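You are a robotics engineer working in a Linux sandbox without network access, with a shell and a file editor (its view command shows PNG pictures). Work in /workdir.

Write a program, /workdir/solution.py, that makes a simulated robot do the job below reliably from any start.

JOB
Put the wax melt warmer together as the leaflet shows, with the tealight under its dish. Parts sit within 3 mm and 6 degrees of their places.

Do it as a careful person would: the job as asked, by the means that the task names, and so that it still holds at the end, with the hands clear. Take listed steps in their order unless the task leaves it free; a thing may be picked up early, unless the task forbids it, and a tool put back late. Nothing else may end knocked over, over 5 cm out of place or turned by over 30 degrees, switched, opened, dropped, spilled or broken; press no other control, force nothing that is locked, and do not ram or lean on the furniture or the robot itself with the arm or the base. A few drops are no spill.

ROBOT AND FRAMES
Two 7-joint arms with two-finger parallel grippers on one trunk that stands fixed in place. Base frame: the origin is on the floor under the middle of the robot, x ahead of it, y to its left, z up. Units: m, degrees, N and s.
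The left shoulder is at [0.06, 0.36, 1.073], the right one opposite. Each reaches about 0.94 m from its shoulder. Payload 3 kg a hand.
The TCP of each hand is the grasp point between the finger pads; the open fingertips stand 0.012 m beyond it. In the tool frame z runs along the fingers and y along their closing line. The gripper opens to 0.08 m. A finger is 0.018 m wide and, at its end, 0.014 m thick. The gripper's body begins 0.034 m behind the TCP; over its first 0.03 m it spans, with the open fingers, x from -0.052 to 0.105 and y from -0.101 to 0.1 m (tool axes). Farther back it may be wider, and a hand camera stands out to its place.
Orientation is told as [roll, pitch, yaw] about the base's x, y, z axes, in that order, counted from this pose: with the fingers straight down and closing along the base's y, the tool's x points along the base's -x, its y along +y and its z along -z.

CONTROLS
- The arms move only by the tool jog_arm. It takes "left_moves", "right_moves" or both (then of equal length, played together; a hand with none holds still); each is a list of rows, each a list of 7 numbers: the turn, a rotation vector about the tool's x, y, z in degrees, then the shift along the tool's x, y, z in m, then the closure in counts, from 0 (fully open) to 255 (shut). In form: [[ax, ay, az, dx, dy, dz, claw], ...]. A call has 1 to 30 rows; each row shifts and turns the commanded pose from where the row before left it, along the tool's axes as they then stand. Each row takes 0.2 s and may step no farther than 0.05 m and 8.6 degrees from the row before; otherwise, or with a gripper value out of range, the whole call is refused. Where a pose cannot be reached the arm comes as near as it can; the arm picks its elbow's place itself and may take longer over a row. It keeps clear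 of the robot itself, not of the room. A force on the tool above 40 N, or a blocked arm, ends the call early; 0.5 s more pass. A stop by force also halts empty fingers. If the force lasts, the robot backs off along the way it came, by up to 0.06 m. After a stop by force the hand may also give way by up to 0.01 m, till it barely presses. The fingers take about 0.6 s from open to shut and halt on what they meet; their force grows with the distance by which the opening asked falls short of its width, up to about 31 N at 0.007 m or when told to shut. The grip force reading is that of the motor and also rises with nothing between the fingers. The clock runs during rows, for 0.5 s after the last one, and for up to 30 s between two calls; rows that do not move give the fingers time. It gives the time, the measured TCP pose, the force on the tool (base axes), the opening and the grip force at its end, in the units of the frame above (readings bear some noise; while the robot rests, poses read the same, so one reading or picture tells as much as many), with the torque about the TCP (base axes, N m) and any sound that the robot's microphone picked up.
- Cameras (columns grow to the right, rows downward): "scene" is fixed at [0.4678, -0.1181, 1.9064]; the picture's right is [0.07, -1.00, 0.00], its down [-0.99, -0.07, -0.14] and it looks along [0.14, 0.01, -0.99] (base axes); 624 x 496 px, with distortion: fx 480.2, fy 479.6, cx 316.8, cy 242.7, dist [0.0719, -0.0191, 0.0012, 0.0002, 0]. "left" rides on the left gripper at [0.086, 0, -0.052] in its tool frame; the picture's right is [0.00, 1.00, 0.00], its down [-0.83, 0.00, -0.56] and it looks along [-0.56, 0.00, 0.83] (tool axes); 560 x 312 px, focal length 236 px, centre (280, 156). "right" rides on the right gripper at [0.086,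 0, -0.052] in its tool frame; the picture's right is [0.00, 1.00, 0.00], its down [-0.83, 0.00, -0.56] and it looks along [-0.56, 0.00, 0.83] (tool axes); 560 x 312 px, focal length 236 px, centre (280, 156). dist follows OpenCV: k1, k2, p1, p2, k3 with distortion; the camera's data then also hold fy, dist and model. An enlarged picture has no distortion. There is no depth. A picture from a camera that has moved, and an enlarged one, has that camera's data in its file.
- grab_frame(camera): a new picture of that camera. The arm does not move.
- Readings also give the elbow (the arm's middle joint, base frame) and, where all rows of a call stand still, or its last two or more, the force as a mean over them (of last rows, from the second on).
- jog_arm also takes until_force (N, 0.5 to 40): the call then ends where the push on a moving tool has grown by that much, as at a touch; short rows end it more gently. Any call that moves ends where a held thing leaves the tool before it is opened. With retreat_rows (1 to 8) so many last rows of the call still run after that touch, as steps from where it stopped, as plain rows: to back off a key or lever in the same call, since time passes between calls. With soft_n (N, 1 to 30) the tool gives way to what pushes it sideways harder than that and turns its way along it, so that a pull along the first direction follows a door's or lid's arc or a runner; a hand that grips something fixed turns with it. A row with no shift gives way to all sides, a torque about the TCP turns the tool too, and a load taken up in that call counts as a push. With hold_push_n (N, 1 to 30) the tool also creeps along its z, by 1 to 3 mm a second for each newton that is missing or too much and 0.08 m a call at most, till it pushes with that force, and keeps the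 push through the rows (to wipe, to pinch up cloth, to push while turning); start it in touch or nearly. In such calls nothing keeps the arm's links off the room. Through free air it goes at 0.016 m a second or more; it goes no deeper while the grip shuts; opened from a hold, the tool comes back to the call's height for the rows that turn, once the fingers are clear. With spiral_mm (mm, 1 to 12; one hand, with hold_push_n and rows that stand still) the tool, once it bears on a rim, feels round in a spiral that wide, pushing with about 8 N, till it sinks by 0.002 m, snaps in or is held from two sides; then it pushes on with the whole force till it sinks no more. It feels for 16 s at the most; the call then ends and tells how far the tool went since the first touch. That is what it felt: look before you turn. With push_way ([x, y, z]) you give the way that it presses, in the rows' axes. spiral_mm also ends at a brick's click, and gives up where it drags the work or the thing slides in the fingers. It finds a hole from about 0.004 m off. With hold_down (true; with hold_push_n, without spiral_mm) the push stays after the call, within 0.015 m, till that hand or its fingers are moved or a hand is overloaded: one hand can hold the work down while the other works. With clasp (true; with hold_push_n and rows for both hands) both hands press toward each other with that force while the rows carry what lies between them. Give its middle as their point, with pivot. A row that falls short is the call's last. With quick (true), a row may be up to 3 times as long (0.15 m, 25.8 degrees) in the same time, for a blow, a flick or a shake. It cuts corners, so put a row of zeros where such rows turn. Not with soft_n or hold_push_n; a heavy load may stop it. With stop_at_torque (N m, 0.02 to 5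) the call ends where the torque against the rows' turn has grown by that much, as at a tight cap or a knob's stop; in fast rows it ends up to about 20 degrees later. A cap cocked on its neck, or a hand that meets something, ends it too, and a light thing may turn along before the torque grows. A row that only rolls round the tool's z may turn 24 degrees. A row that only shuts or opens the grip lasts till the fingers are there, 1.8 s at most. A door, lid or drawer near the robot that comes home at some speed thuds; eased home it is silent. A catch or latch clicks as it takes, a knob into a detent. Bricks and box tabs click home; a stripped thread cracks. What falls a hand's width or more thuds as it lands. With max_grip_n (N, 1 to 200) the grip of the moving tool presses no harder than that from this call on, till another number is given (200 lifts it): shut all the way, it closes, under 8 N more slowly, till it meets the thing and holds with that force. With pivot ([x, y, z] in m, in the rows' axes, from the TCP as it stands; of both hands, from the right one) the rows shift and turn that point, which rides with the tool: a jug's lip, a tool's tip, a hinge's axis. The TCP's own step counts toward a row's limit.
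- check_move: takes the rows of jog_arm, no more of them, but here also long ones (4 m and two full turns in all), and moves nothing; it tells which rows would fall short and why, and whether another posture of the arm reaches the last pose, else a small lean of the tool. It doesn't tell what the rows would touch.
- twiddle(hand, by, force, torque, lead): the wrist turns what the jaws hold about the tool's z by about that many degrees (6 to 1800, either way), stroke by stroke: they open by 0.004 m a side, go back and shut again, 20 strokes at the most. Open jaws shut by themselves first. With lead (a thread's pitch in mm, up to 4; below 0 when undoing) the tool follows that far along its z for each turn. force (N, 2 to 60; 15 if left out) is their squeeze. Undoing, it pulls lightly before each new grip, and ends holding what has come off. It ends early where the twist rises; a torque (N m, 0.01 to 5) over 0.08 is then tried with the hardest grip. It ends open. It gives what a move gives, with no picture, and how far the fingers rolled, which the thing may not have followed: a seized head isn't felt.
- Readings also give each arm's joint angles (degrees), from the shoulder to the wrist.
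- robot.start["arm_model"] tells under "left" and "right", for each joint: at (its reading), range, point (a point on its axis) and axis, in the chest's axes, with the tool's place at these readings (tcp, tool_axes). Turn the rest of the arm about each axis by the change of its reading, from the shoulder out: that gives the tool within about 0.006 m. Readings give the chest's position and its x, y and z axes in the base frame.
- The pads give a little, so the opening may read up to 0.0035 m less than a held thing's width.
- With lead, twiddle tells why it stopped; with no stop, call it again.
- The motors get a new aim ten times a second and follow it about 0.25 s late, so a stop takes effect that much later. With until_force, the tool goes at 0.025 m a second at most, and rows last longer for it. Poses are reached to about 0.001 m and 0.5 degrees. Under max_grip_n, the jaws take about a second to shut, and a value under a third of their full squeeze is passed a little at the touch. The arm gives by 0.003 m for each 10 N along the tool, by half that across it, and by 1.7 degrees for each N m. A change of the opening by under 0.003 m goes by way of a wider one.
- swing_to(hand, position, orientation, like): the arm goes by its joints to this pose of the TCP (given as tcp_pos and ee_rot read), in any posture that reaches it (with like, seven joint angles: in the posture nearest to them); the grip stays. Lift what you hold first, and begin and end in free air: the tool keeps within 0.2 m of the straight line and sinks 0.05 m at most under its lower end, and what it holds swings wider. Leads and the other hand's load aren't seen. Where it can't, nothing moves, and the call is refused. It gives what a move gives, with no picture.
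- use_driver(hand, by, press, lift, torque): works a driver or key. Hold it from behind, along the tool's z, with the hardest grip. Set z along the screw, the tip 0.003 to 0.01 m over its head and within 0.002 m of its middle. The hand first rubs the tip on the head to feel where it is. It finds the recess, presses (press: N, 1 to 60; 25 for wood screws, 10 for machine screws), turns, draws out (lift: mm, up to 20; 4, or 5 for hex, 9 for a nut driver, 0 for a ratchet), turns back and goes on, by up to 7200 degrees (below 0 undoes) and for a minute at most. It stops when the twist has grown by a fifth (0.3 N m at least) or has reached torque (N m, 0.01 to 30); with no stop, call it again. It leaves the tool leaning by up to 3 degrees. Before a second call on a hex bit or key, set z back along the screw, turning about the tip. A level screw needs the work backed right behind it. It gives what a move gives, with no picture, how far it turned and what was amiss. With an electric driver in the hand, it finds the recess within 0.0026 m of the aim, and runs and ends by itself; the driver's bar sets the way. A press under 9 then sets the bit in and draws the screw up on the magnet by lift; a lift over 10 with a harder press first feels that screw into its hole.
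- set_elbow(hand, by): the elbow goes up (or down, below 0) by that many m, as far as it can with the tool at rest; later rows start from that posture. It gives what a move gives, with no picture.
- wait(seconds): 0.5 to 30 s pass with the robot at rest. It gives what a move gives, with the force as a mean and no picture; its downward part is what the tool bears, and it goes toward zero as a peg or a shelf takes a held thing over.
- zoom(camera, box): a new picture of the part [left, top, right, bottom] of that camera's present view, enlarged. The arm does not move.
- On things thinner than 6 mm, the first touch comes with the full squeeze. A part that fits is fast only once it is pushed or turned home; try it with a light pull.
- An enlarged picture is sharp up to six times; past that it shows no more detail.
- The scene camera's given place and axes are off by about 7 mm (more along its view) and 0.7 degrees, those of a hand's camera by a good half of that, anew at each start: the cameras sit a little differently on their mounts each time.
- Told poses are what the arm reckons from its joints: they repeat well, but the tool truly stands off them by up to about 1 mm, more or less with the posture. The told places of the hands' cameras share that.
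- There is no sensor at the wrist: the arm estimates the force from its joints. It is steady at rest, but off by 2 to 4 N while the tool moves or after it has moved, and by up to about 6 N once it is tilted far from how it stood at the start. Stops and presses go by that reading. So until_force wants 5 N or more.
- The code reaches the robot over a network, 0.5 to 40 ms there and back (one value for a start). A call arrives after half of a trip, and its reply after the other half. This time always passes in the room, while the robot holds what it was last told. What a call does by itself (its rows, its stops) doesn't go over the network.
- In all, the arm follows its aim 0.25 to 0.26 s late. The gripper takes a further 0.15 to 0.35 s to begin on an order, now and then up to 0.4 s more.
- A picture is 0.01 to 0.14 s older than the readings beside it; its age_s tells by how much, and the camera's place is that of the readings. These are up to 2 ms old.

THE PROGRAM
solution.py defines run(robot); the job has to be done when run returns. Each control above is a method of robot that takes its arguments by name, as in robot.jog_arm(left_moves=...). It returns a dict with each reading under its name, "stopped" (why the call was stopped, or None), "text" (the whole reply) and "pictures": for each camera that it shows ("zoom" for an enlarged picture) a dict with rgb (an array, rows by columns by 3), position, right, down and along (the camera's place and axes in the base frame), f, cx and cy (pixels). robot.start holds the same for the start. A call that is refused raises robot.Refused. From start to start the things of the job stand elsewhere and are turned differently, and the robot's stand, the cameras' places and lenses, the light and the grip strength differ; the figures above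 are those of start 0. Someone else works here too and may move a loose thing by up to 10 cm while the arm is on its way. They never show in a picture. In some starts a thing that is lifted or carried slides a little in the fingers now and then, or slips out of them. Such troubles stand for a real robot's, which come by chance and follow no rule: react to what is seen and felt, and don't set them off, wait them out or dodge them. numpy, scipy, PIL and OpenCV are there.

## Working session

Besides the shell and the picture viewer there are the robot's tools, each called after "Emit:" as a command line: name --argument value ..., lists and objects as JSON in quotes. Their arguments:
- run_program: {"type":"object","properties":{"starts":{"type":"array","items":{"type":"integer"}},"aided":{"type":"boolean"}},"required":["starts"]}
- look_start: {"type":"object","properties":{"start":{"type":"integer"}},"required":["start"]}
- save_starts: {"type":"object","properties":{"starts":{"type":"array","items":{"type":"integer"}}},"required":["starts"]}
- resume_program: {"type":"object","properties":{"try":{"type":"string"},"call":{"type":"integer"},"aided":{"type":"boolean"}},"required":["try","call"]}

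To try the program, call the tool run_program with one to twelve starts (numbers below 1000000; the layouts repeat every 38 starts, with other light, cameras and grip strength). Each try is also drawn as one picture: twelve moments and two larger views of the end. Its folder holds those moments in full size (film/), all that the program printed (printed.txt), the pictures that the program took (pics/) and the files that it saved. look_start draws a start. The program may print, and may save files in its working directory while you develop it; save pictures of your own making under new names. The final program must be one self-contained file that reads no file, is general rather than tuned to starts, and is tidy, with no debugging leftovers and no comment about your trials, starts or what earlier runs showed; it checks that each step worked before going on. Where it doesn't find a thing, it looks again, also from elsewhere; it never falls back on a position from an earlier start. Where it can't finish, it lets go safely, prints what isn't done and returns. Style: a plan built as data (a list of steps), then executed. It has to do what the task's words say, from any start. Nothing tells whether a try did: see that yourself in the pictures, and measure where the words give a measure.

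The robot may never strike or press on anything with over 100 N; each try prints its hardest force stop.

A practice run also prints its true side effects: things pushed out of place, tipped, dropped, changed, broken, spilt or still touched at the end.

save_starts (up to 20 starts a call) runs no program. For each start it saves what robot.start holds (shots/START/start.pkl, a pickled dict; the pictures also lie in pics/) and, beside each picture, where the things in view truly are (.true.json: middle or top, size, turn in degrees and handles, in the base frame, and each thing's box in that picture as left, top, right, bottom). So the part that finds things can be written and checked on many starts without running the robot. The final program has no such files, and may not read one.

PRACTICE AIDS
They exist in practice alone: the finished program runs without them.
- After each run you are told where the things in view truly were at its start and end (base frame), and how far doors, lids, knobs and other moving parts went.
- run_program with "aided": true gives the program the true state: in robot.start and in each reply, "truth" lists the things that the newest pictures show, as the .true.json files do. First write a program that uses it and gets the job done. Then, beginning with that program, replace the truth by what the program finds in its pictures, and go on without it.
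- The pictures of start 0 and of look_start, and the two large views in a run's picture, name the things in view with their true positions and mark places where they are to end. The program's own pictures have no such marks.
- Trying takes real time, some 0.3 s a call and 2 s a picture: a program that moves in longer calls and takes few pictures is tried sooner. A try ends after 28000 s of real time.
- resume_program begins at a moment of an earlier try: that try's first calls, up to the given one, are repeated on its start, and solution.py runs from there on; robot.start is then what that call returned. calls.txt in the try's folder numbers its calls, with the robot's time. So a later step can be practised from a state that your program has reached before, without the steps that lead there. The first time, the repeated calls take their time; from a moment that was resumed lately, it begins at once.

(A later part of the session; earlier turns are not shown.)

```bash
cd /workdir && cat src/c_motion.py
```

```text
# ------------------------------------------------------------------------------------------ the arm

SHOULDER = np.array([0.06, -0.36, 1.073])
UPPER_ARM, FOREARM, WRIST_OFFSET, HAND_LENGTH = 0.327, 0.393, 0.088, 0.207
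LONGEST_STRETCH = 0.708             # from the shoulder to the wrist
YAW_MIDDLE, YAW_PLAY = 44.0, 156.0  # the hand's turn, counted from the arm's heading
STEEPEST_TILT = 68.0
LEAST_BEND = 24.0                   # of the wrist
RESERVE = 6.0                       # degrees by which a plan keeps off these limits
TOUCH, FIRM_TOUCH = 8.0, 14.0       # N
HOME = shift(0.47, -0.30, 1.25) @ FINGERS_DOWN
HOME_JOINTS = [8.0, -25.0, 0.0, 120.0, 0.0, 85.0, 8.0]
LEFT_PARKED = shift(0.63, 0.33, 1.28) @ FINGERS_DOWN    # ahead of its shoulder, which keeps the elbow off the wall


class Setback(Exception):
    """A step did not go as planned; the room has to be looked at again."""


def raised(pose, height):
    return shift(z=height) @ pose


def wrist_of(tools):
    """The points of the arm's last joint and of the one before it."""
    axis = tools[..., :3, 2]
    last = tools[..., :3, 3] - HAND_LENGTH * axis
    back = SHOULDER - last
    return last, last + WRIST_OFFSET * unit(back - axis * (back * axis).sum(-1, keepdims=True))


def stretch_of(tools):
    return norm(wrist_of(tools)[1] - SHOULDER, axis=-1)


def forearm_of(wrists):
    """The direction from the wrist to the elbow, which stays up."""
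    along = unit(SHOULDER - wrists)
    stretch = np.clip(norm(SHOULDER - wrists, axis=-1, keepdims=True), 0.1, LONGEST_STRETCH)
    angle = np.arccos((FOREARM ** 2 + stretch ** 2 - UPPER_ARM ** 2) / (2 * FOREARM * stretch))
    return along * np.cos(angle) + unit(UP - along * along[..., 2:]) * np.sin(angle)


def yaw_of(tools):
    """The hand's turn about its own axis, unwrapped to the range of the last joint."""
    yaw = np.degrees(np.arctan2(-tools[..., 1, 0] - tools[..., 0, 1], tools[..., 1, 1] - tools[..., 0, 0]))
    middle = heading(tools[..., :3, 3] - SHOULDER) + YAW_MIDDLE
    return middle + wrap(yaw - middle)


def strain(tools, reserve=RESERVE):
    """How awkward poses of the tool are for the right arm; inf where it cannot take them."""
    yaw = yaw_of(tools) - heading(tools[..., :3, 3] - SHOULDER)
    tilt, stretch = tilt_of(-tools[..., :3, 2]), stretch_of(tools)
    forearm = (forearm_of(wrist_of(tools)[1])[..., None, :] @ tools[..., :3, :3])[..., 0, :]
    bend, roll = tilt_of(-forearm), yaw + wrap(heading(forearm) - yaw)
    spare = np.min([YAW_PLAY - abs(yaw - YAW_MIDDLE), YAW_PLAY - abs(roll - YAW_MIDDLE),
                    STEEPEST_TILT - tilt, bend - LEAST_BEND], 0)
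    cost = (tilt / 40) ** 2 + (roll / 130) ** 2 + ramp(bend, 55, 30) + 0.6 * ramp(stretch, 0.685, 0.71)
    return np.where((stretch < LONGEST_STRETCH) & (spare > reserve), cost, np.inf)


def within_reach(tool):
    """The pose, drawn toward the shoulder as far as it needs."""
    toward = unit((SHOULDER - tool[:3, 3]) * [1, 1, 0])
    for _ in range(3):
        tool = shift(*toward * max(stretch_of(tool) - LONGEST_STRETCH, 0)) @ tool
    return tool


def sweep(start, end, step=0.045, turn_step=8.0):
    """Poses from start to end that set out and arrive gently; the hand's lean and turn change separately."""
    leans = np.array([turn_of(lean_to(-pose[:3, 2])) for pose in (start, end)])
    ends = np.column_stack([[start[:3, 3], end[:3, 3]], leans, [yaw_of(start), yaw_of(end)]])
    change = ends[1] - ends[0]
    count = int(np.ceil(1.5 * max(norm(change[:3]) / step, norm(change[3:]) / turn_step))) + 1
    shares = np.linspace(0, 1, count + 1)[1:, None]
    return [shift(*row[:3]) @ turn(*row[3:6]) @ turn(z=row[6]) @ FINGERS_DOWN
            for row in ends[0] + shares ** 2 * (3 - 2 * shares) * change]


class Arm:
    """One arm, moved by steps that count from its measured pose."""

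    def __init__(self, robot, side):
        self.robot, self.side, self.claw = robot, side, 0
        self.read(robot.start)

    def read(self, reply):
        roll, pitch, yaw = reply[f"{self.side}_ee_rot"]
        self.pose = shift(*reply[f"{self.side}_tcp_pos"]) @ turn(z=yaw) @ turn(y=pitch) @ turn(x=roll) @ FINGERS_DOWN
        self.opening, self.joints = reply[f"{self.side}_opening"], reply[f"{self.side}_joint angles"]

    def rows(self, poses):
        steps = [inv(before) @ after for before, after in zip([self.pose, *poses], poses)]
        return [[*np.r_[turn_of(step), step[:3, 3]].round(7).tolist(), self.claw] for step in steps]

    def follow(self, poses, **options):
        """Run through closely spaced poses; gives why the arm stopped early, or None."""
        rows = self.rows(poses)
        for first in range(0, len(rows), 30):
            reply = self.robot.jog_arm(**{f"{self.side}_moves": rows[first:first + 30]}, **options)
            self.read(reply)
            if reply["stopped"]:
                return reply["stopped"]
        return None

    def go(self, poses):
        stopped = self.follow(poses)
        if stopped or norm(self.pose[:3, 3] - poses[-1][:3, 3]) > 0.02:
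            raise Setback(stopped or "the arm fell short of a pose")

    def settle(self, goal, tip=(0.0, 0.0, 0.0)):
        """Go to a pose close by, until the given point of the tool frame is where it should be."""
        for _ in range(3):
            if norm(carry(goal, tip) - carry(self.pose, tip)) < 0.0004 and norm(turn_of(inv(goal) @ self.pose)) < 0.4:
                return
            self.go(sweep(self.pose, goal, 0.01, 4.0))

    def lift(self, height):
        self.go([within_reach(pose) for pose in sweep(self.pose, raised(self.pose, height), 0.015)])

    def lower(self, depth, step=0.003, until_force=TOUCH, **options):
        """Go straight down until the depth is reached or something is touched; gives why it stopped, or None."""
        depths = np.linspace(0, depth, int(np.ceil(abs(depth) / step)) + 1)[1:]
        return self.follow([raised(self.pose, -down) for down in depths], until_force=until_force, **options)

    def feel_round(self):
        """Bear down and search in a small spiral for where the held part sinks in."""
        self.follow([self.pose] * 2, hold_push_n=10, spiral_mm=4, push_way=(-self.pose[2, :3]).tolist())

    def open_to(self, width, **options):
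        self.claw = int(np.clip(round(255 * (1 - width / FULL_OPENING)), 0, 255))
        self.follow([self.pose], **options)

    def rest(self):
        self.read(self.robot.wait(seconds=0.5))

    def swing_home(self):
        self.read(self.robot.swing_to(hand=self.side, position=HOME[:3, 3].tolist(), orientation=[0.0, 0.0, 0.0],
                                      like=HOME_JOINTS))

    def reaches(self, corners):
        """Whether the robot reckons that the tool gets through these poses, one after the other."""
        poses = [pose for start, end in zip([self.pose, *corners], corners) for pose in sweep(start, end, 0.3, 60.0)]
        rows = self.rows([within_reach(pose) for pose in poses])
        return "fall short" not in self.robot.check_move(**{f"{self.side}_moves": rows[:30]})["text"]


# ---------------------------------------------------------------------------------------- planning

def box_gap(boxes, points):
    if not len(points):
        return np.inf
    outside = np.maximum(abs(points[:, None] - boxes[:, :3]) - boxes[:, 3:6], 0)
    return (np.sqrt((outside ** 2).sum(2).min(0)) - boxes[:, 6]).min()


class Obstacles:
    """The counter and points on everything that stands on it."""

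    def __init__(self, points, counter):
        self.points, self.counter, self.tree = points, counter, cKDTree(points)
        self.judged = {}

    def near(self, middle, radius):
        return self.points[((self.points - middle) ** 2).sum(1) < radius ** 2]

    def gap_to_boxes(self, tool, boxes, radius):
        lowest = carry(tool, boxes[:, :3])[:, 2] - boxes[:, 3:6] @ abs(tool[2, :3]) - boxes[:, 6]
        return min(lowest.min() - self.counter, box_gap(boxes, carry(inv(tool), self.near(tool[:3, 3], radius))))

    def finger_gap(self, tool, opening):
        return self.gap_to_boxes(tool, finger_boxes(opening), opening / 2 + 0.06)

    def arm_gap(self, tool):
        """The room round the gripper's body, its camera, the wrist and the forearm."""
        last, wrist = wrist_of(tool)
        forearm = forearm_of(wrist)
        across = 0.05 * unit(np.cross(tool[:3, 2], wrist - last))
        joints = wrist + np.array([across, -across, 0 * forearm, 0.07 * forearm, 0.14 * forearm, 0.21 * forearm])
        arm = min(self.tree.query(joints, distance_upper_bound=0.1)[0].min(), joints[:, 2].min() - self.counter)
        return min(arm - 0.06, self.gap_to_boxes(tool, BODY_BOXES, 0.19))

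    def thing_gap(self, thing):
        points = self.near(thing.middle, np.hypot(thing.shape.radius, thing.shape.height / 2) + 0.05)
        return thing.distance(points).min(initial=0.05)

    def free(self, tool, openings, load, margin):
        """Whether the hand and its load, a thing in the tool frame, keep the margin."""
        for sag in (0.0, HOLDS[load.shape].sag) if load else ():
            carried = Thing(load.shape, raised(tool, -sag) @ load.pose)
            if min(self.thing_gap(carried), carried.skin[:, 2].min() - self.counter) < margin:
                return False
        return all(self.finger_gap(tool, opening) > margin for opening in openings) and self.arm_gap(tool) > margin

    def tightness(self, tool, hold):
        """How narrow the way straight down to a grip is; inf where the hand does not fit."""
        key = (hold.width, *np.round(tool[:3, 3] * 2000), *np.round(tool[:3, :3].ravel() * 50))
        if key not in self.judged:
            self.judged[key] = self.judge(tool, hold)
        return self.judged[key]

    def judge(self, tool, hold):
        fingers, arm = self.finger_gap(tool, hold.width), np.inf
        for height in (0.0, 0.02, 0.05):
            fingers = min(fingers, self.finger_gap(raised(tool, height), hold.width + hold.room))
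            if fingers < -0.0003:
                return np.inf
            arm = min(arm, self.arm_gap(raised(tool, height)))
            if arm < 0.006:
                return np.inf
        return 0.6 * ramp(fingers, 0.005, 0.0) + ramp(arm, 0.018, 0.006)

    def route(self, start, goal, openings, load):
        """The lowest clear way, as three runs of poses: up, across and down."""
        pace = (0.022, 6.0) if load else (0.042, 8.0)
        for level, bow in product(np.arange(min(start[2, 3], goal[2, 3]), 1.3, 0.008), (0.0, 0.025, 0.05)):
            first, last = (within_reach(raised(pose, max(level - pose[2, 3], 0))) for pose in (start, goal))
            if bow > (0.4 * norm(last[:3, 3] - first[:3, 3]) if load else 0):
                continue
            if all(self.free(pose, openings, load, 0.012) for pose in crossing(first, last, bow, (0.02, 8.0))):
                return ([within_reach(pose) for pose in sweep(start, first, 0.6 * pace[0])],
                        list(crossing(first, last, bow, pace))[1:],
                        [within_reach(pose) for pose in sweep(last, goal, 0.6 * pace[0])])
        raise Setback("there is no clear way for the hand")

    def viewpoint(self, target, side, elevation, distance, opening, load):
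        """A clear pose from which the camera sees the target about as asked, a little over the picture's middle."""
        ahead = heading(target - SHOULDER)
        for further, lower, inward in sorted(product(range(7), range(4), range(3)), key=sum):
            camera = (shift(*target) @ turn(z=ahead + side * (1 - inward / 4)) @ turn(y=90 + elevation - 7 * lower)
                      @ shift(z=-distance - 0.03 * further) @ turn(y=-20 if load else -7) @ turn(z=90))
            tool = camera @ inv(CAMERA_MOUNT)
            if np.isfinite(strain(tool)) and self.free(tool, [opening], load, 0.025):
                return tool
        raise Setback("there is no clear place to look from")


def crossing(first, last, bow, pace):
    """Poses from first to last on a line that is bowed away from the counter's front edge."""
    yield first
    length = max(norm(last[:3, 3] - first[:3, 3]), 1e-6)
    for pose in sweep(first, last, *pace):
        yield within_reach(shift(x=bow * np.sin(np.pi * norm(pose[:3, 3] - first[:3, 3]) / length)) @ pose)


@dataclass(frozen=True)
class Hold:
    """How a kind of part is held and put in."""
    width: float            # between the pads
    room: float             # by which the fingers open beyond that
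    offset: float           # of the grip from the part's axis
    heights: tuple          # of the grip on the part, the best first
    bites: tuple            # how far the fingertips go past the grip, the best first
    most_tilt: float        # of the fingers against the part's axis
    squeeze: float          # N
    sag: float              # room that is kept under it, in case it slides in the fingers
    spin: int               # the part may be put in at any multiple of this angle
    depth: float            # how far it sinks into its seat


HOLDS = {TEALIGHT: Hold(0.038, 0.014, 0.0, (0.012, 0.008), (0.005,), 176, 15, 0.005, 15, 0.006),
         LEG: Hold(0.010, 0.011, 0.0, (0.071, 0.060, 0.045, 0.030, 0.080, 0.012), (0.013, 0.004), 136, 200, 0.024, 15, 0.016),
         RING: Hold(0.0305, 0.012, 0.0468, (0.004,), (0.007, 0.004), 40, 200, 0.008, 120, 0.014),
         DISH: Hold(0.005, 0.014, 0.0385, (0.027,), (0.0055,), 32, 200, 0.005, 15, 0.022)}
HOVER = 0.04                        # over a grip
ENTRY = 0.012                       # over the mouth of a seat


def grips_on(part):
    """Tool poses that hold the part, and what each costs."""
    hold = HOLDS[part.shape]
    spins = np.array([part.level_pose @ turn(z=spin) for spin in range(0, 360, 10 if hold.offset else 15)])
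    tilts = np.array([turn(y=tilt) for tilt in np.arange(-hold.most_tilt, hold.most_tilt + 1, 8.0)])
    poses, costs = [], []
    for (rank, height), side in product(enumerate(hold.heights), {hold.offset, -hold.offset}):
        tools = (spins[:, None] @ shift(y=side, z=height) @ FINGERS_DOWN @ tilts).reshape(-1, 4, 4)
        tools = tools[tilt_of(-tools[:, :3, 2]) < STEEPEST_TILT]
        down = -tools[:, 2, :3]
        askew = 3 * abs(down[:, 1]) + 2 * bool(hold.offset) * np.maximum(down[:, 0], 0)   # a low camera sees little
        if part.shape.holes:        # from a grip between two holes, the camera sees best how they are turned
            askew += ramp(norm(tools[:, None, :3, 3] - carry(part.pose, LEG_CIRCLE), axis=2).min(1), 0.04, 0.02) / 3
        corner = np.column_stack([np.clip(2 * down[:, 0], -1, 1), np.zeros(len(tools)), np.ones(len(tools))])
        for grade, bite in enumerate(hold.bites):
            out = np.maximum(PAD_HALF * (abs(down[:, 0]) + down[:, 2]) - bite, 0) / (corner * down).sum(1)
            contact = UP * PAD_MIDDLE + corner * out[:, None]
            moved = tools.copy()
            moved[:, :3, 3] -= (tools[:, :3, :3] @ contact[..., None])[..., 0]
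            poses.append(moved)
            costs.append(0.4 * rank + 0.3 * grade + askew + (strain(moved) + strain(raised(moved, HOVER))) / 2)
    return np.concatenate(poses), np.concatenate(costs)


def ways_to_hang(part, grip):
    """How a part may hang from a grip, as (pose, play, doubt): as it was, slid down, or swung down."""
    ways = [(part.pose, HELD_FAST, 0.0)]
    for slide in np.arange(0, 0.4 * part.shape.height, 0.007):
        ways += [(raised(part.pose, -slide), HELD_LOWER, 0.05), (raised(part.pose, -slide), HELD_LOOSELY, 0.12)]
    hinge = np.cross(UP, part.middle - grip)
    for angle in (-16, -8, *range(8, 91, 8)) if norm(hinge) > 0.008 else ():
        ways.append((shift(*grip) @ turn(*unit(hinge) * angle) @ shift(*-grip) @ part.pose, HELD_LOOSELY, 0.15))
    return ways


def spun(poses, step):
    """The poses at every multiple of the angle about their axes."""
    return np.array([pose @ turn(z=spin) for pose in poses for spin in range(0, 360, step)]).reshape(-1, 4, 4)


def least_costs(part, goals):
    """Grasps in the part's frame, what each costs, and the least that it can cost up to one of the goals."""
    tools, costs = grips_on(part)
    grasps, costs = inv(part.pose) @ tools[np.isfinite(costs)], costs[np.isfinite(costs)]
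    return grasps, costs, costs + strain(raised(goals[:, None] @ grasps, HOLDS[part.shape].depth + ENTRY)).min(0)


def best_goal(shape, grasp, goals, obstacles, bound=np.inf, reserve=RESERVE):
    """Of the goals, poses for a part held by the grasp, the easiest: (cost, index)."""
    hold = HOLDS[shape]
    tools = goals @ grasp
    costs = (strain(tools, reserve) + strain(raised(tools, hold.depth + ENTRY), reserve)) / 2
    best = bound, None
    for index in np.argsort(costs):
        if costs[index] >= best[0]:
            break
        cost = costs[index] + obstacles.tightness(tools[index], hold)
        if cost < best[0]:
            best = cost, index
    return best


def transfers(part, goals, obstacles, enough=12):
    """Ways to take the part to one of the goals, the best first, as (cost, grasp in the part's frame, goal)."""
    hold = HOLDS[part.shape]
    grasps, costs, least = least_costs(part, goals)
    found = []
    for index in np.argsort(least)[:np.isfinite(least).sum()]:
        bound = min(way[0] for way in found) + 0.2 if found else np.inf
        if least[index] > bound or len(found) >= 10 * enough:
            break
        if box_gap(BODY_BOXES, carry(inv(grasps[index]), part.shape.skin)) < 0.003:
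            continue
        cost = costs[index] + obstacles.tightness(part.pose @ grasps[index], hold)
        if cost < bound:
            rest, goal = best_goal(part.shape, grasps[index], goals, obstacles, bound - cost)
            if goal is not None:
                found.append((cost + rest, grasps[index], goals[goal]))
    return sorted(found, key=lambda way: way[0])[:enough]
```

```bash
cd /workdir && cat src/d_job.py
```

```text
# ----------------------------------------------------------------------------------------- the job

@dataclass(frozen=True)
class Seat:
    """Where a part belongs: the middle of its foot in the frame of the warmer base."""
    shape: Shape
    foot: tuple


@dataclass(frozen=True)
class Step:
    """Fill so many of these seats."""
    words: str
    seats: tuple
    count: int = 1


# The counter is surveyed from these points (x, y), each with the point that the camera looks at.
STATIONS = (((0.44, -0.52), (0.76, -0.28)), ((0.60, -0.38), (0.76, -0.26)), ((0.58, -0.06), (0.76, -0.15)),
            ((0.44, 0.08), (0.76, -0.13)), ((0.37, -0.21), (0.73, -0.21)))
FURTHER_STATIONS = (((0.48, -0.08), (0.68, 0.08)), ((0.46, 0.08), (0.68, 0.02)),
                    ((0.48, -0.36), (0.70, -0.52)), ((0.50, -0.58), (0.72, -0.48)))
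SURVEY_HEIGHT = 0.35
CLEAR_HEIGHT = COUNTER + 0.21
LYING = circle(1.0, 0.0, 12)


class Workbench:
    """What is known about the things on the counter, and the looks that keep it up to date."""

    def __init__(self, robot):
        self.robot = robot
        self.arm = Arm(robot, "right")
        self.camera = Camera()
        self.random = np.random.default_rng(0)
        self.calibrated = False
        self.base = self.leaflet = self.wide_view = self.patch = None
        self.seated, self.loose = {}, []
        self.wood = np.empty((0, 3))
        self.bumps = []             # where the fingertips met something that the pictures did not show
        self.load = None            # the held part, in the tool frame

    @property
    def warmer(self):
        return [self.base, *self.seated.values()] if self.base else []

    @property
    def things(self):
        return self.warmer + self.loose

    @property
    def counter(self):
        return self.base.pose[2, 3] if self.base else COUNTER

    def place_of(self, seat):
        return self.base.pose @ shift(*seat.foot)

    def obstacles(self, without=None):
        points = [self.wood, *self.bumps] + [thing.skin for thing in self.things if thing is not without]
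        if self.leaflet is not None:
            length, width = LEAFLET_SIZE
            face = np.mgrid[0:length:0.01, -width / 2 - 0.01:width / 2 + 0.015:0.01, 0.003:0.004].reshape(3, -1).T
            points.append(carry(self.leaflet, face))
        return Obstacles(np.vstack(points), self.counter)

    def before_leaflet(self, points):
        """Which points cannot belong to the pictures printed on the leaflet."""
        _, left, out = np.moveaxis(carry(inv(self.leaflet), points), -1, 0)
        return (out > 0.012) | (abs(left) > LEAFLET_SIZE[1] / 2 - 0.6 * out)

    def travel(self, goal, opening=FULL_OPENING):
        """Take the hand to a pose; an empty hand takes the opening once it is clear of everything."""
        openings = [self.arm.opening] if self.load else [self.arm.opening, opening]
        up, across, down = self.obstacles().route(self.arm.pose, goal, openings, self.load)
        if abs(openings[-1] - openings[0]) > 0.002:
            self.arm.go(up + across)
            self.arm.open_to(opening)
            self.arm.go(down)
        else:
            self.arm.go(up + across + down)

    def look(self, things=()):
        """A picture from the hand at rest, enlarged to the things if any are given."""
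        self.check_grip()
        held = self.load and Thing(self.load.shape, self.arm.pose @ self.load.pose)
        if not things:
            picture = self.robot.grab_frame(camera="right")["pictures"]["right"]
            self.wide_view = View(picture, self.camera, self.arm.opening, held)
            return self.wide_view
        lens = self.wide_view
        pixels = lens.project(carry(lens.tool @ inv(self.arm.pose), np.vstack([thing.skin for thing in things])))
        size = np.array(lens.clear.shape[::-1])
        half = size / 2 * np.clip(((np.ptp(pixels, axis=0) + 36) / size).max(), 0.25, 1)
        middle = np.clip((pixels.min(0) + pixels.max(0)) / 2, half, size - half)
        box = [int(edge) for edge in np.r_[middle - half, middle + half]]
        return View(self.robot.zoom(camera="right", box=box)["pictures"]["zoom"], self.camera, self.arm.opening, held)

    def close_looks(self, things, sides, elevation, distance=0.2, enlarged=True):
        """Pictures of the things from several sides."""
        points = np.vstack([thing.skin for thing in things])
        middle = (points.min(0) + points.max(0)) / 2
        opening = self.arm.opening if self.load else FULL_OPENING
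        views = []
        for side in sorted(sides, reverse=bool(yaw_of(self.arm.pose) > heading(middle - SHOULDER))):
            side += self.random.uniform(-8, 8)
            self.travel(self.obstacles().viewpoint(middle, side, elevation, distance, opening, self.load))
            views.append(self.look(things if enlarged else ()))
        return views

    def rise(self):
        """Take the hand straight up over everything."""
        if self.arm.pose[2, 3] < CLEAR_HEIGHT:
            self.arm.lift(CLEAR_HEIGHT - self.arm.pose[2, 3])

    def unwind(self):
        """The upper arm twists further and further as the hand goes to and fro; take it back when it has."""
        if abs(self.arm.joints[2]) > 55:
            self.rise()
            self.travel(HOME)
            self.arm.swing_home()

    def check_grip(self):
        """Let the arm come to rest, and feel whether the load is still there."""
        self.arm.rest()
        if self.load and self.arm.opening < 0.0015:
            name, self.load = self.load.shape.name, None
            raise Setback(f"the {name} has slipped out of the fingers")

    def survey(self, seats, stations):
        """Look over the counter and find everything anew; of the seats, only the given ones can be filled."""
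        self.rise()
        views = []
        for eye, target in stations:
            eye = eye + self.random.uniform(-0.015, 0.015, 2)
            sight = unit(np.r_[target - eye, -SURVEY_HEIGHT])
            camera = shift(*eye, COUNTER + SURVEY_HEIGHT) @ turn(z=heading(sight)) @ turn(y=tilt_of(sight)) @ turn(z=90)
            self.unwind()
            self.travel(within_reach(camera @ inv(CAMERA_MOUNT)))
            views.append(self.look())
        if not self.calibrated:
            find_pads(self.camera, views)
        space = Space(views)
        leaflet = space.find_leaflet()
        self.leaflet = self.leaflet if leaflet is None else leaflet
        if self.leaflet is None:
            raise Setback("the leaflet is not to be seen")
        self.find_warmer(space, seats)
        self.loose = []
        for shape in (DISH, RING, TEALIGHT):
            if all(seat.shape is not shape for seat in self.seated):
                self.loose += filter(None, [space.find_round(shape, self.before_leaflet, self.things)])
        self.loose += space.find_legs(3, self.before_leaflet, self.things)
        self.wood = space.find_wood()
        if not self.calibrated:
            self.calibrate(views)
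            points = np.vstack([thing.skin for thing in self.things])
            self.patch = points[:, :2].min(0), points[:, :2].max(0)
        self.inspect(seats)

    def find_warmer(self, space, seats):
        """Find the base anew; which of its holes have legs is left to the next inspection."""
        riders = [Thing(seat.shape, shift(*seat.foot)) for seat in seats if seat.shape is not LEG]
        base = space.find_base(riders, self.before_leaflet)
        if base is None:
            raise Setback("the warmer base is not to be seen")
        self.base = base
        self.seated = {seat: Thing(seat.shape, self.place_of(seat)) for seat in self.seated if seat.shape is not LEG}

    def follow_warmer(self, seats):
        """Find the warmer again near where it was, without taking the load away from over the counter."""
        self.rise()
        space = Space(self.close_looks([self.base], (-55, 0, 55), 62, 0.3, enlarged=False))
        legs = sum(seat.shape is LEG for seat in self.seated)
        self.find_warmer(space, seats)
        self.loose += space.find_legs(legs, lambda points: norm((points - self.base.middle)[:, :2], axis=1) < 0.06)
        self.inspect(seats)

    def calibrate(self, far_views):
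        """Refine the camera's mount on the base and the ring, seen from far and near."""
        near_views = self.close_looks([self.base], (-55, 0, 55), 55)
        sightings = [(Thing(thing.shape, thing.pose), far_views) for thing in self.things if thing.shape.holes]
        fit([self.base], near_views, LEVEL, WIDE)
        calibrate(self.camera, far_views, [*sightings, (self.base, near_views)], WIDE)
        if min(agreement([self.base], [view], self.loose) for view in near_views) < 0.5:
            raise Setback("the pictures of the warmer base do not agree")
        self.calibrated = True
        for thing in self.loose:
            fit([thing], far_views, ANY_WAY, covers=self.things)
        self.wood = Space(far_views).find_wood()

    def inspect(self, seats):
        """Measure the warmer from close by and find out which of the seats hold their parts."""
        roofed = any(seat.shape is RING for seat in seats)
        parts = [Thing(seat.shape, self.place_of(seat)) for seat in seats]
        views = self.close_looks([self.base, *parts], *(((-45, 0, 45), 31) if roofed else ((-42, 42), 46)))
        covers = self.things
        fit([self.base], views, LEVEL, WIDE, covers=covers)
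        if min(agreement([self.base], [view], covers) for view in views) < 0.4:
            raise Setback("the warmer base is not where it was seen")
        before, self.seated = self.seated, {}
        for seat in reversed(seats):
            part = Thing(seat.shape, self.place_of(seat))
            same = [thing for thing in covers if thing.shape is seat.shape and part.distance(thing.middle) < 0.005]
            others = [thing for thing in covers if thing not in same]
            bears_ring = seat.shape is LEG and any(upper.shape is RING for upper in self.seated)
            if bears_ring or fit([part], views, SETTLING, covers=others) > 0.45 and self.sits(part, seat):
                self.seated[seat] = part
                self.loose = [thing for thing in self.loose if thing not in same]
            elif seat in before:
                self.loose.append(before[seat])
        for seat in before.keys() - self.seated.keys():
            raise Setback(f"the {seat.shape.name} does not sit in its place")

    def sits(self, part, seat):
        proper = Thing(seat.shape, self.place_of(seat))
        return norm(part.middle - proper.middle) < 0.0028 and tilt_of(part.axis) < 5

    def examine(self, part):
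        """Measure a loose part from close by, and which way round it lies."""
        views = self.close_looks([part], (-40, 40), 62 if part.shape is RING else 52)
        covers = [thing for thing in self.things if thing is not part]
        ways = sorted([part, flipped(part)], key=lambda way: -way.axis[2])[:1 if part.shape is RING else 2]
        slides = (0.0, -0.009, 0.009, -0.018, 0.018) if part.shape is LEG else (0.0,)
        ways = [Thing(part.shape, way.pose @ shift(z=slide)) for way in ways for slide in slides]
        trust = 0.3 if part.shape is TEALIGHT else 0.05
        scores = [fit([way], views, ANY_WAY, WIDE, covers=covers) + trust * way.axis[2] for way in ways]
        part.pose = ways[int(np.argmax(scores))].pose
        if part.shape.holes:
            turn_to_holes(part, views, covers)
        fit([part], views, ANY_WAY, covers=covers)
        if not part.shape.holes:
            part.pose = part.level_pose
        if min(agreement([part], [view], covers) for view in views) < 0.4:
            raise Setback(f"the {part.shape.name} is not where it was seen")


class Fitter(Workbench):
    """Picks the parts up and puts them in."""

    def goals(self, seat):
        return spun([self.place_of(seat)], HOLDS[seat.shape].spin)

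    def choose(self, part, goals):
        """The best (grasp, goal) for the part that the robot can reach, or None."""
        for _, grasp, goal in transfers(part, goals, self.obstacles(part)):
            if self.arm.reaches([part.pose @ grasp, raised(goal @ grasp, HOLDS[part.shape].depth + ENTRY)]):
                return grasp, goal
        return None

    def pick(self, part, grasp):
        hold, name = HOLDS[part.shape], part.shape.name
        self.travel(raised(part.pose @ grasp, HOVER), hold.width + hold.room)
        seen = part.middle
        if fit([part], [self.look()], SLIDING, covers=self.things) < 0.3 or norm(part.middle - seen) > 0.005:
            raise Setback(f"the {name} is no longer where it was")
        self.arm.settle(raised(part.pose @ grasp, HOVER))
        if self.arm.lower(HOVER, 0.005):
            if self.arm.pose[2, 3] - (part.pose @ grasp)[2, 3] > 0.0045:
                self.bumps.append(carry(self.arm.pose, finger_boxes(self.arm.opening)[::3, :3] + UP * PAD_HALF))
                raise Setback(f"the fingers met something on their way to the {name}")
            self.arm.lift(0.0007)
        self.arm.open_to(0.0, max_grip_n=hold.squeeze)
        self.arm.rest()
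        if not -0.0035 < self.arm.opening - hold.width < 0.004:
            self.arm.open_to(hold.width + hold.room)
            raise Setback(f"the fingers did not close properly on the {name}")
        self.loose.remove(part)
        self.bumps = []
        self.load = Thing(part.shape, inv(self.arm.pose) @ part.pose)
        self.draw_out(part)

    def draw_out(self, part):
        """Move a part that has just been gripped sideways, as far as it lies under the ring's rim."""
        for ring in (thing for thing in self.warmer if thing.shape is RING and thing.pose[2, 3] > part.skin[:, 2].max()):
            under = RING.radius + 0.006 - norm((part.skin - ring.middle)[:, :2], axis=1).min()
            if under > 0:
                away = unit((part.middle - ring.middle)[:2]) * under
                self.arm.go(sweep(self.arm.pose, shift(*away, 0.008) @ self.arm.pose, 0.005))

    def measure_load(self, slack=0.0):
        """Find how the part lies in the fingers, if it has moved by more than the slack; gives the picture."""
        view, found = self.look(), []
        grip = carry(self.arm.pose, UP * PAD_MIDDLE)
        frame = shift(*grip) @ turn(z=heading(self.arm.pose[:3, 1]) - 90)
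        for view.held.pose, play, doubt in ways_to_hang(view.held, grip):
            found.append((fit([view.held], [view], play, WIDE, frame) - doubt, view.held.pose))
        score, view.held.pose = max(found, key=lambda way: way[0])
        if score < 0.4:
            raise Setback(f"the {self.load.shape.name} has shifted in the fingers")
        if self.load.shape.holes:
            turn_to_holes(view.held, [view], span=10.0)
        if norm(view.held.middle - carry(self.arm.pose, self.load.middle)) > slack:
            self.load.pose = inv(self.arm.pose) @ view.held.pose
        return view

    def aim(self, goals, depth):
        """The index of the easiest goal for the held part, and the pose that holds the part over it."""
        shape = self.load.shape
        _, index = best_goal(shape, inv(self.load.pose), goals, self.obstacles(), reserve=0.0)
        if index is None:
            raise Setback(f"the {shape.name} cannot be set down as it is held")
        return index, within_reach(raised(goals[index] @ inv(self.load.pose), depth + ENTRY + HOLDS[shape].sag))

    def bring(self, goals, depth=0.0):
        """Lift the held part, check how it hangs, and carry it over one of the goals; gives that one's index."""
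        _, over = self.aim(goals, depth)
        self.arm.go(self.obstacles().route(self.arm.pose, over, [self.arm.opening], self.load)[0])
        self.measure_load(0.003)
        index, over = self.aim(goals, depth)
        self.travel(over)
        return index

    def sink(self, tool):
        """Lower the held part into its seat, where the tool has this pose; gives whether it went in."""
        shape, depth = self.load.shape, HOLDS[self.load.shape].depth
        sunk = tool[2, 3] + 0.4 * depth
        self.arm.settle(raised(tool, depth + 0.005), self.load.pose[:3, 3])
        self.arm.lower(depth + 0.011, 0.002)
        if shape is LEG and self.arm.pose[2, 3] > sunk:
            self.arm.lower(self.arm.pose[2, 3] - tool[2, 3] + 0.004, 0.002, FIRM_TOUCH, soft_n=3)
        if shape is LEG and self.arm.pose[2, 3] > sunk:
            self.arm.feel_round()
        self.check_grip()
        return self.arm.pose[2, 3] < sunk and (shape is not RING or tilt_of(self.measure_load().held.axis) < 4)

    def put_in(self, seat, seats):
        """Line the held part up with its seat and lower it until it sits; later tries aim a little to each side."""
        shape, hold = seat.shape, HOLDS[seat.shape]
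        for aside in [*np.zeros((3, 3)), *circle(0.0015, 0.0, 3)]:
            index, seen = self.bring(self.goals(seat), hold.depth), self.base.middle
            view = self.measure_load()
            if fit(self.warmer, [view], SLIDING, covers=self.things) < 0.35 or norm(self.base.middle - seen) > 0.004:
                self.follow_warmer(seats)
                seat = next(free for free in (seat, *seats) if free.shape is shape and free not in self.seated)
            elif self.sink(shift(*aside) @ self.goals(seat)[index] @ inv(self.load.pose)):
                self.seated[seat] = Thing(shape, self.place_of(seat))
                return self.release()
            else:
                self.arm.lift(ENTRY + hold.sag)
        raise Setback(f"the {shape.name} does not go into its place")

    def resting_places(self, shape, axes, obstacles):
        """Poses for a part on bare counter, with its axis along one of the axes; those with most room first."""
        low, high = self.patch
        spots = np.mgrid[low[0] + 0.03:high[0]:0.01, low[1] + 0.01:high[1] - 0.01:0.01, 0:1].reshape(3, -1).T
        room = obstacles.tree.query(spots + UP * (self.counter + 0.01))[0]
        score = np.minimum(room, 0.1) - 0.1 * norm(spots[:, :2] - (low + high) / 2, axis=1) - 0.1 * spots[:, 0]
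        poses = []
        for _ in range(8):
            spot = spots[score.argmax()]
            score[norm(spots - spot, axis=1) < 0.04] = -np.inf
            for axis in axes:
                thing = thing_at(shape, spot, axis)
                thing.pose = raised(thing.pose, self.counter - thing.skin[:, 2].min())
                if obstacles.thing_gap(thing) > (0.025 if shape is LEG else 0.012):
                    poses.append(thing.pose)
        return poses

    def lay(self):
        """Lower the held part until it rests on something, and let it go."""
        self.arm.lower(self.arm.pose[2, 3] - self.counter - 0.01, 0.004)
        self.check_grip()
        self.loose.append(Thing(self.load.shape, self.arm.pose @ self.load.pose))
        self.release()

    def put_down(self):
        """Free the hand: set its load down level on bare counter, or else as it hangs."""
        self.check_grip()
        shape = self.load.shape
        places = self.resting_places(shape, [UP, *LYING] if shape is LEG else [UP], self.obstacles())
        try:
            self.bring(spun(places, 15))
        except Setback:
            if not self.load:
                raise
            if places:
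                self.rise()
                aside = (places[0] - self.arm.pose @ self.load.pose)[:2, 3]
                self.arm.go(sweep(self.arm.pose, within_reach(shift(*aside) @ self.arm.pose), 0.02))
        self.lay()

    def stopover(self, part, seat):
        """A (grasp, goal) that lays the part where it can be taken to its seat from, or else anywhere roomy."""
        obstacles, spin = self.obstacles(part), HOLDS[part.shape].spin
        on_its_side = part.shape is LEG or part.axis[2] < 0.3
        places = self.resting_places(part.shape, LYING if on_its_side else [UP], obstacles)
        anywhere = self.choose(part, spun(places[::2], spin)) if places else None
        if not anywhere:
            return None
        stops = [Thing(part.shape, pose) for pose in (spun(places, 30) if part.shape is RING else places)]
        stops.sort(key=lambda stop: least_costs(stop, self.goals(seat))[2].min(initial=np.inf))
        onward = ((way[0], stop) for stop in stops[:40] for way in transfers(stop, self.goals(seat), obstacles)[:1])
        for _, stop in sorted(islice(onward, 16), key=lambda pair: pair[0]):
            if way := self.choose(part, spun([stop.pose], spin)):
                return way
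        return anywhere

    def release(self):
        hold, self.load = HOLDS[self.load.shape], None
        self.arm.open_to(hold.width + hold.room)
        self.arm.lift(HOVER)

    def fill(self, step, seats):
        """One go at a step: fetch a part, put it in and check the warmer."""
        shape = step.seats[0].shape
        parts = sorted((part for part in self.loose if part.shape is shape),
                       key=lambda part: norm(part.middle - self.base.middle))
        if not parts:
            raise Setback(f"no {shape.name} is to be seen")
        seat = max((seat for seat in step.seats if seat not in self.seated),
                   key=lambda seat: norm(self.place_of(seat)[:3, 3] - parts[-1].middle))
        self.unwind()
        for part in parts:
            self.examine(part)
            if way := self.choose(part, self.goals(seat)):
                self.pick(part, way[0])
                self.put_in(seat, seats)
                return self.inspect(seats)
            if way := self.stopover(part, seat):
                self.pick(part, way[0])
                self.bring(way[1][None])
                return self.lay()
        raise Setback(f"the hand cannot get at the {shape.name}")

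    def done(self, step):
        return sum(seat in self.seated for seat in step.seats) >= step.count

    def first_open(self, plan):
        return next((step for step in plan if not self.done(step)), None)

    def withdraw(self):
        if self.load:
            self.put_down()
        self.rise()
        self.travel(HOME)


RECESS = (Seat(TEALIGHT, (0.0, 0.0, 0.016)),)
SOCKETS = tuple(Seat(LEG, (x, y, 0.006)) for x, y, _ in LEG_CIRCLE)
PINS = (Seat(RING, (0.0, 0.0, 0.092)),)
BORE = (Seat(DISH, (0.0, 0.0, 0.084)),)

PLAN = [Step("put the tealight into the base's recess", RECESS),
        Step("stand the first leg in the base", SOCKETS, 1),
        Step("stand the second leg in the base", SOCKETS, 2),
        Step("stand the third leg in the base", SOCKETS, 3),
        Step("lay the carrier ring on the legs' pins", PINS),
        Step("set the melt dish into the ring", BORE)]
MOST_GOES = 9                       # at any one step


def run(robot):
    left = Arm(robot, "left")
    if left.pose[1, 3] < LEFT_PARKED[1, 3]:
        left.follow(sweep(left.pose, LEFT_PARKED, 0.03))
    fitter = Fitter(robot)
    seats, goes, setbacks = [], Counter(), 1
    step = PLAN[0]
    while step and goes[step] < MOST_GOES:
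        goes[step] += 1
        try:
            if fitter.load:
                fitter.put_down()
            if setbacks:
                fitter.survey(seats, STATIONS + FURTHER_STATIONS * (setbacks > 1))
            if step := fitter.first_open(PLAN):
                seats += [seat for seat in step.seats if seat not in seats]
                fitter.fill(step, seats)
            step, setbacks = fitter.first_open(PLAN), 0
        except (Setback, robot.Refused) as setback:
            print(f"Setback: {setback}")
            setbacks += 1
    try:
        fitter.withdraw()
    except (Setback, robot.Refused) as setback:
        print(f"Not done: take the hand clear ({setback})")
    for step in PLAN:
        if not fitter.done(step):
            print(f"Not done: {step.words}")
```

```bash
cd /workdir && sed -n 135,225p src/b_vision.py; cat dev/wrap.py dev/drop.py; cat tmp/sum.py
```

```text
        for *_, polygon in traces:
            if polygon is not own:
                keep &= depth_inside(polygon, view.project(points)) < -1
        yield points[keep], normals[keep]


def trace_opening(view, pose, radius, low, high, x=0.0, y=0.0):
    """The outline of what can be seen through a round opening."""
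    traces = [trace(view, carry(pose, circle(radius, z, 48, x, y))) for z in {low, high}]
    for (points, normals, _), (*_, other) in zip(traces, traces[::-1]):
        keep = depth_inside(other, view.project(points)) > -0.01
        yield points[keep], normals[keep]


def outline(thing, view):
    """The edges that the thing shows, as (points, normals, the tone that falls off along the normals)."""
    shape, pose = thing.shape, thing.pose
    pieces = [carry(pose, np.vstack([circle(r, z, 72) for r, z in section])) for section in shape.sections]
    tone = {BASE: "shade", RING: "dark", TEALIGHT: None}.get(shape, shape.tone)
    edges = [(*edge, tone) for edge in trace_union(view, pieces)]
    if shape is LEG and thing.axis[2] > 0.95:       # its foot may be hidden in the rack
        edges = [(points[above], normals[above], tone) for points, normals, _ in edges
                 for above in [points[:, 2] > COUNTER + RACK_HEIGHT + 0.002]]
    facing = unit(view.pose[:3, 3] - thing.middle) @ thing.axis
    if shape is TEALIGHT and facing > 0.25:
        edges += [(*edge, "wax") for edge in trace_opening(view, pose, *WAX)]
    if shape.bore:
        edges += [(points, -normals, tone)
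                  for points, normals in trace_opening(view, pose, shape.bore, *shape.holes[1:])]
    for x, y, _ in LEG_CIRCLE if shape.holes else ():
        if not shape.bore or unit(view.pose[:3, 3] - carry(pose, (x, y, 0))) @ thing.axis > 0.78:
            edges += [(points, -normals if shape.bore else normals, "shade")
                      for points, normals in trace_opening(view, pose, *shape.holes, x, y)]
    return [edge for edge in edges if len(edge[0])]


def pad_outline(view):
    for side in (1, -1):
        ends = carry(view.tool, (PAD_EDGES + [0, view.opening / 2, 0]) * [1, side, 1])
        for start, end in ends:
            along = unit(view.project(end) - view.project(start))
            points = np.linspace(start, end, 8)
            points = points[view.project(points)[:, 1] < len(view.rgb) - 3]
            yield points, np.tile(side * along[::-1] * [1, -1], (len(points), 1)), "shade"


def match_edges(view, edges, reach, covers=(), owner=None):
    """Search up to reach (m) across the model's edges for those in the picture.

    Gives a row for each model point in view: the point, the normal of the plane through the camera and
    the edge found, the point's distance from that plane (nan if none is found), and a pixel's size there.
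    With covers None, not even the fingers hide anything.
    """
    rows, eye = [np.empty((0, 8))], view.pose
    for points, normals, tone in edges:
        pixels = view.project(points)
        shown = np.ones(len(pixels), bool) if covers is None else view.shows(points, covers, owner)
        if not shown.any():
            continue
        points, normals, pixels = points[shown], normals[shown], pixels[shown]
        size = (points - eye[:3, 3]) @ eye[:3, 2] / view.focal
        span = np.clip(reach / size.mean(), 2.5, 60)
        steps = np.arange(-np.ceil(span) - 2.5, np.ceil(span) + 2.6, 0.5)
        lines = pixels[:, None] + steps[:, None] * normals[:, None]
        colours = sample(view.greenness if tone == "green" else view.rgb, lines)
        slope = norm(colours[:, 5:-3] - colours[:, 3:-5], axis=2)
        before, peak, after, steps = slope[:, :-2], slope[:, 1:-1], slope[:, 2:], steps[5:-5]
        fall = np.ones_like(peak)
        if tone:
            level = sample(view.tones[tone], lines)
            fall = np.minimum(level[:, :-10] - level[:, 10:], 1)
        score = fall * peak / (peak + 12) * np.exp(-0.5 * (steps / span) ** 2)
        score *= (peak >= before) & (peak > after) & (peak > 3) & (fall > 0.3)
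        best = np.arange(len(points)), score.argmax(1)
        bend = np.maximum(2 * peak[best] - before[best] - after[best], 1e-6)
        offset = steps[best[1]] + np.clip(0.25 * (after[best] - before[best]) / bend, -0.25, 0.25)
        found = pixels + offset[:, None] * normals
        planes = unit(np.cross(view.rays(found), view.rays(found + normals[:, ::-1] * [1, -1])))
        miss = np.where(score[best] > 0, ((points - eye[:3, 3]) * planes).sum(1), np.nan)
        rows.append(np.column_stack([points, planes, miss, size]))
    return np.vstack(rows)


def equations(rows, reach, *frames):
    """Robustly weighted misses, and how they change with a small motion in each of the frames."""
    rows = rows[np.isfinite(rows[:, 6])]
    miss, size = rows[:, 6], rows[:, 7]
    spread = np.maximum(reach / 3, 0.7 * size)
    weight = 1 / (1 + (miss / spread) ** 2) / np.hypot(size, 0.0005)
    slopes = []
    for frame in frames:


# ======================= development wrapper (not part of the final file) =======================
import builtins, pickle, time, traceback
np.set_printoptions(suppress=True, linewidth=200, precision=1)
_G = {}
_SH = {'warmer base': BASE, 'white tealight': TEALIGHT, 'brass leg': LEG, 'carrier ring': RING, 'melt dish': DISH}
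class _Rec:
    def __init__(s, robot):
        s.robot = robot; s.start = robot.start; s.Refused = robot.Refused; s.calls = []; s.t = 0; s.truth = []; s.last = {}; s.r = robot.start
    def __getattr__(s, name):
        def call(**k):
            try: r = getattr(s.robot, name)(**k)
            except s.Refused as e:
                s.calls.append((name, k, str(e))); _log('REFUSED', name, e); raise
            q = dict(r)
            if q.get('pictures'): q['pictures'] = {c: {a: b for a, b in p.items() if a != 'rgb'} for c, p in q['pictures'].items()}
            s.calls.append((name, k, q)); s.t = r.get('t', s.t)
            if 'right_tcp_pos' in r: s.r = r
            if 'right_finger_force' in r and _F and _F[0].load and r['right_finger_force'] < 5: _log('  LOOSE', r['right_finger_force'], r['right_opening'])
            if r.get('stopped'): _log('  stopped:', r['stopped'][:90], r['right_tcp_pos'], r['right_ft_force'])
            for l in r['text'].split('\n'):
                if 'sound' in l or 'short' in l: _log('  text:', l[:200])
            if name in ('grab_frame', 'zoom') and r.get('truth'):
                s.truth = r['truth']
                for t in s.truth:
                    if t['name'] == 'brass leg': continue
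                    o = s.last.get(t['name']); s.last[t['name']] = t
                    if o and norm(np.subtract(o['centre'], t['centre'])) > .0035 and not (_F and (_F[0].load and _F[0].load.shape is _SH.get(t['name']) or any(q.shape is _SH.get(t['name']) for q in _F[0].seated))):
                        _log('  TRUTH MOVED', t['name'], o['centre'], o['yaw'], '->', t['centre'], t['yaw'], t['tilt'])
            return r
        return call
_R = []; _F = []; _L = []; _OUT = []
def _log(*a):
    _L.append('%3d %6.1f ' % (len(_R[0].calls), _R[0].t) + ' '.join(map(str, a)))
_STATES = {}
def _state():
    F = _F[0]; T = lambda t: t and (t.shape.name, t.pose)
    return dict(base=T(F.base), seated=[(s.foot, T(t)) for s, t in F.seated.items()], loose=[T(t) for t in F.loose], load=T(F.load), pose=F.arm.pose, opening=F.arm.opening, **{k: getattr(F, k, None) for k in ('wood', 'leaflet', 'patch', 'bumps')})
def print(*a):
    if _F: _STATES[len(_R[0].calls)] = _state()
    _log('PRINT', *a); _OUT.append(' '.join(map(str, a))[:70])
def _cmp(th):
    T = [t for t in _R[0].truth if _SH.get(t['name']) is th.shape]
    m = th.middle + th.axis * (.00275 if th.shape is TEALIGHT else 0)
    s = '%s@%s t%.1f' % (th.shape.name.split()[-1], (m * 1e3).round().astype(int), tilt_of(th.axis))
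    if not T: return s
    t = min(T, key=lambda t: norm(t['centre'] - m))
    return s + '/%s e%s' % (t['tilt'], (m - t['centre']) * 1e3) + (' y%.1f' % wrap(heading(th.pose[:3, 0]) - t['yaw'] - 90, 120) if th.shape.holes else '')
_S = []
_agreement = agreement
def agreement(things, *a, **k):
    v = _agreement(things, *a, **k); _S.append('%s%.2f' % (things[0].shape.name.split()[-1][0], v)); return v
def _hook(cls, name, after):
    f = getattr(cls, name, None)
    if f is None: return
    def g(s, *a, **k):
        if isinstance(s, Workbench): _F[:] = [s]
        t0 = time.process_time(); n = len(_S); r = None
        try:
            r = f(s, *a, **k); return r
        finally:
            try: _log(name, '(%.1fs)' % (time.process_time() - t0), after(s, r, *a), '|', ' '.join(_S[n:][-14:]))
            except Exception as e: _log(name, 'log error', repr(e))
            del _S[n:]
    setattr(cls, name, g)
def _inhand(s, th, first=False):
    T = [t for t in _R[0].truth if _SH.get(t['name']) is th.shape]
    if not T: return ''
    t = min(T, key=lambda t: norm(t['centre'] - s.arm.pose[:3, 3])); v = np.r_[carry(inv(s.arm.pose), t['centre']) * 1e3, wrap(t['yaw'] - yaw_of(s.arm.pose))]
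    if first: _G['v'] = v; return ''
    return ' TRUE slid %s' % (v - _G['v'])
def _tool(p): return '%s yaw%.0f tilt%.0f s%.3f' % ((p[:3, 3] * 1e3).round(1), yaw_of(p), tilt_of(-p[:3, 2]), stretch_of(p))
_hook(Workbench, 'survey', lambda s, r, *a: '; '.join(map(_cmp, s.things)))
_hook(Workbench, 'calibrate', lambda s, r, *a: '[%.2f %.2f %.2f] [%.3f %.3f %.3f] %s' % (*s.camera.offset[:3] * 1e3, *np.degrees(s.camera.offset[3:]), _cmp(s.base)))
_hook(Workbench, 'inspect', lambda s, r, *a: '; '.join(map(_cmp, s.warmer)))
_sits = Workbench.sits
def _s(s, part, seat):
    r = _sits(s, part, seat)
    if not r: _log('  not sitting', _cmp(part))
    return r
Workbench.sits = _s
_hook(Workbench, 'examine', lambda s, r, p, *a: _cmp(p))
_hook(Fitter, 'choose', lambda s, r, p, *a: r and _tool(p.pose @ r[0]) + ' -> ' + _tool(r[1] @ r[0]))
_hook(Fitter, 'pick', lambda s, r, p, g: '%s off%s open %s' % (_cmp(p), (s.arm.pose - p.pose @ g)[:3, 3] * 1e3, s.arm.opening) + _inhand(s, p, True))
_ml = Fitter.measure_load
def _m(s, *a):
    b = s.load.pose; m = s.load.middle; r = _ml(s, *a); s._d = 'slid %s %s' % ((s.load.middle - m) * 1e3, ''); return r
Fitter.measure_load = _m
_hook(Fitter, 'measure_load', lambda s, r, *a: s.load and _cmp(Thing(s.load.shape, s.arm.pose @ s.load.pose)) + ' ' + s.__dict__.pop('_d', '') + _inhand(s, s.load))
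_hook(Fitter, 'put_in', lambda s, r, *a: _cmp(s.base))
_hook(Fitter, 'stopover', lambda s, r, *a: bool(r))
_hook(Arm, 'swing_home', lambda s, r, *a: s.joints)
_hook(Workbench, 'follow_warmer', lambda s, r, *a: '')
_hook(Fitter, 'put_down', lambda s, r, *a: '')
_hook(Arm, 'lower', lambda s, r, *a: _tool(s.pose) + (' foot %s' % (carry(inv(_F[0].base.pose) @ s.pose, _F[0].load.pose[:3, 3]) * 1e3) if _F[0].load else ''))
_run = run
def run(robot, save=True):
    _R[:] = [_Rec(robot)]; _F[:] = []; _L[:] = []; _OUT[:] = []
    try: _run(_R[0])
    except Exception:
        _log(traceback.format_exc()); _OUT.append('CRASH ' + traceback.format_exc()[-200:])
    if save:
        pickle.dump(_STATES, open('states.pkl', 'wb')); _STATES.clear()
        open('log.txt', 'w').write('\n'.join(_L) + '\n')
        pickle.dump(({k: v for k, v in robot.start.items() if k != 'pictures'}, _R[0].calls), open('calls.pkl', 'wb'))
        builtins.print(' | '.join(_OUT).replace('Setback: the ', '')[:130] or 'ok')

# practice only: let parts fall in mid-carry
_follow = Arm.follow; _DROP = {}
def _f(s, poses, **o):
    F = _F and _F[0]
    if F and F.load and s.side == 'right' and norm((poses[-1] - s.pose)[:2, 3]) > 0.05:
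        key = id(F)
        if key not in _DROP:
            g = np.random.default_rng(int(abs(_R[0].start['right_tcp_pos'][0] + _R[0].start['pictures']['right']['f']) * 1e4))
            _DROP[key] = (g, set(_WHICH(g)))
        g, todo = _DROP[key]
        if len(F.seated) in todo:
            todo.remove(len(F.seated)); k = int(g.uniform(0.0, 0.7) * len(poses))
            rows = s.rows(poses)[:k + 2] + [[0.0] * 7 for _ in range(3)]
            for row in rows[k:]: row[6] = int(255 * (1 - (HOLDS[F.load.shape].width + 0.008) / FULL_OPENING))
            s.robot.jog_arm(right_moves=rows[-30:]); _log('INJECT drop', F.load.shape.name, k, len(poses))
            s.read(s.robot.jog_arm(right_moves=[[0.0] * 6 + [255]]))
            return 'dropped'
    return _follow(s, poses, **o)
Arm.follow = _f
_WHICH = lambda g: [0, int(g.integers(4, 6))]
import sys,glob,re
for D in sorted(sum((glob.glob('/workdir/runs/%s_*'%p) for p in sys.argv[1:]),[])):
    try: L=open(D+'/log.txt').read().split('\n')
    except: continue
    out=[];lows={}
    for l in L:
        w=l.split()
        if len(w)<3: continue
        if w[2]=='pick': cur=w[4].split('@')[0];k=(w[0],cur);slid=0
        if w[2]=='lower' and 'foot' in l: lows.setdefault(k,[]).append(re.findall(r'(-?[\d.]+) *\] \|',l)[0])
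        if 'MOVED' in l: out.append(w[0]+' moved '+w[5])
        if w[2]=='follow_warmer': out.append(w[0]+' follow')
        if w[2]=='text:': out.append(w[0]+' '+' '.join(w[3:])[:40])
        if w[2]=='stopped:' and 'as much' not in l and 'left the' not in l: out.append(w[0]+' '+' '.join(w[8:])[:50])
        if w[2]=='PRINT': out.append(w[0]+' '+' '.join(w[4:]).replace('the ','').replace('brass ','').replace('carrier ','').replace('melt ','').replace('warmer ','').replace(' out of fingers','')[:45]) if 'left the tool' not in l and 'dropped' not in l and not('Not done' in l and 'done:' in out[-1]) else 0
        if 'Traceback' in l: out.append('CRASH')
        m=re.search(r'TRUE slid \[(.*?)\]',l)
        if m and w[2]=='measure_load':
            v=[float(x) for x in m.group(1).split()];d=sum(x*x for x in v[:3])**.5
            if d>slid+4: out.append('%s SLID %s %.0f'%(w[0],cur,d));slid=d
    out+=['%s %s lowers %s'%(*k,','.join(v)) for k,v in lows.items() if len(v)>1]
    print(D.split('/')[-1],L[-2].split()[1],'; '.join(out)[:600])
```

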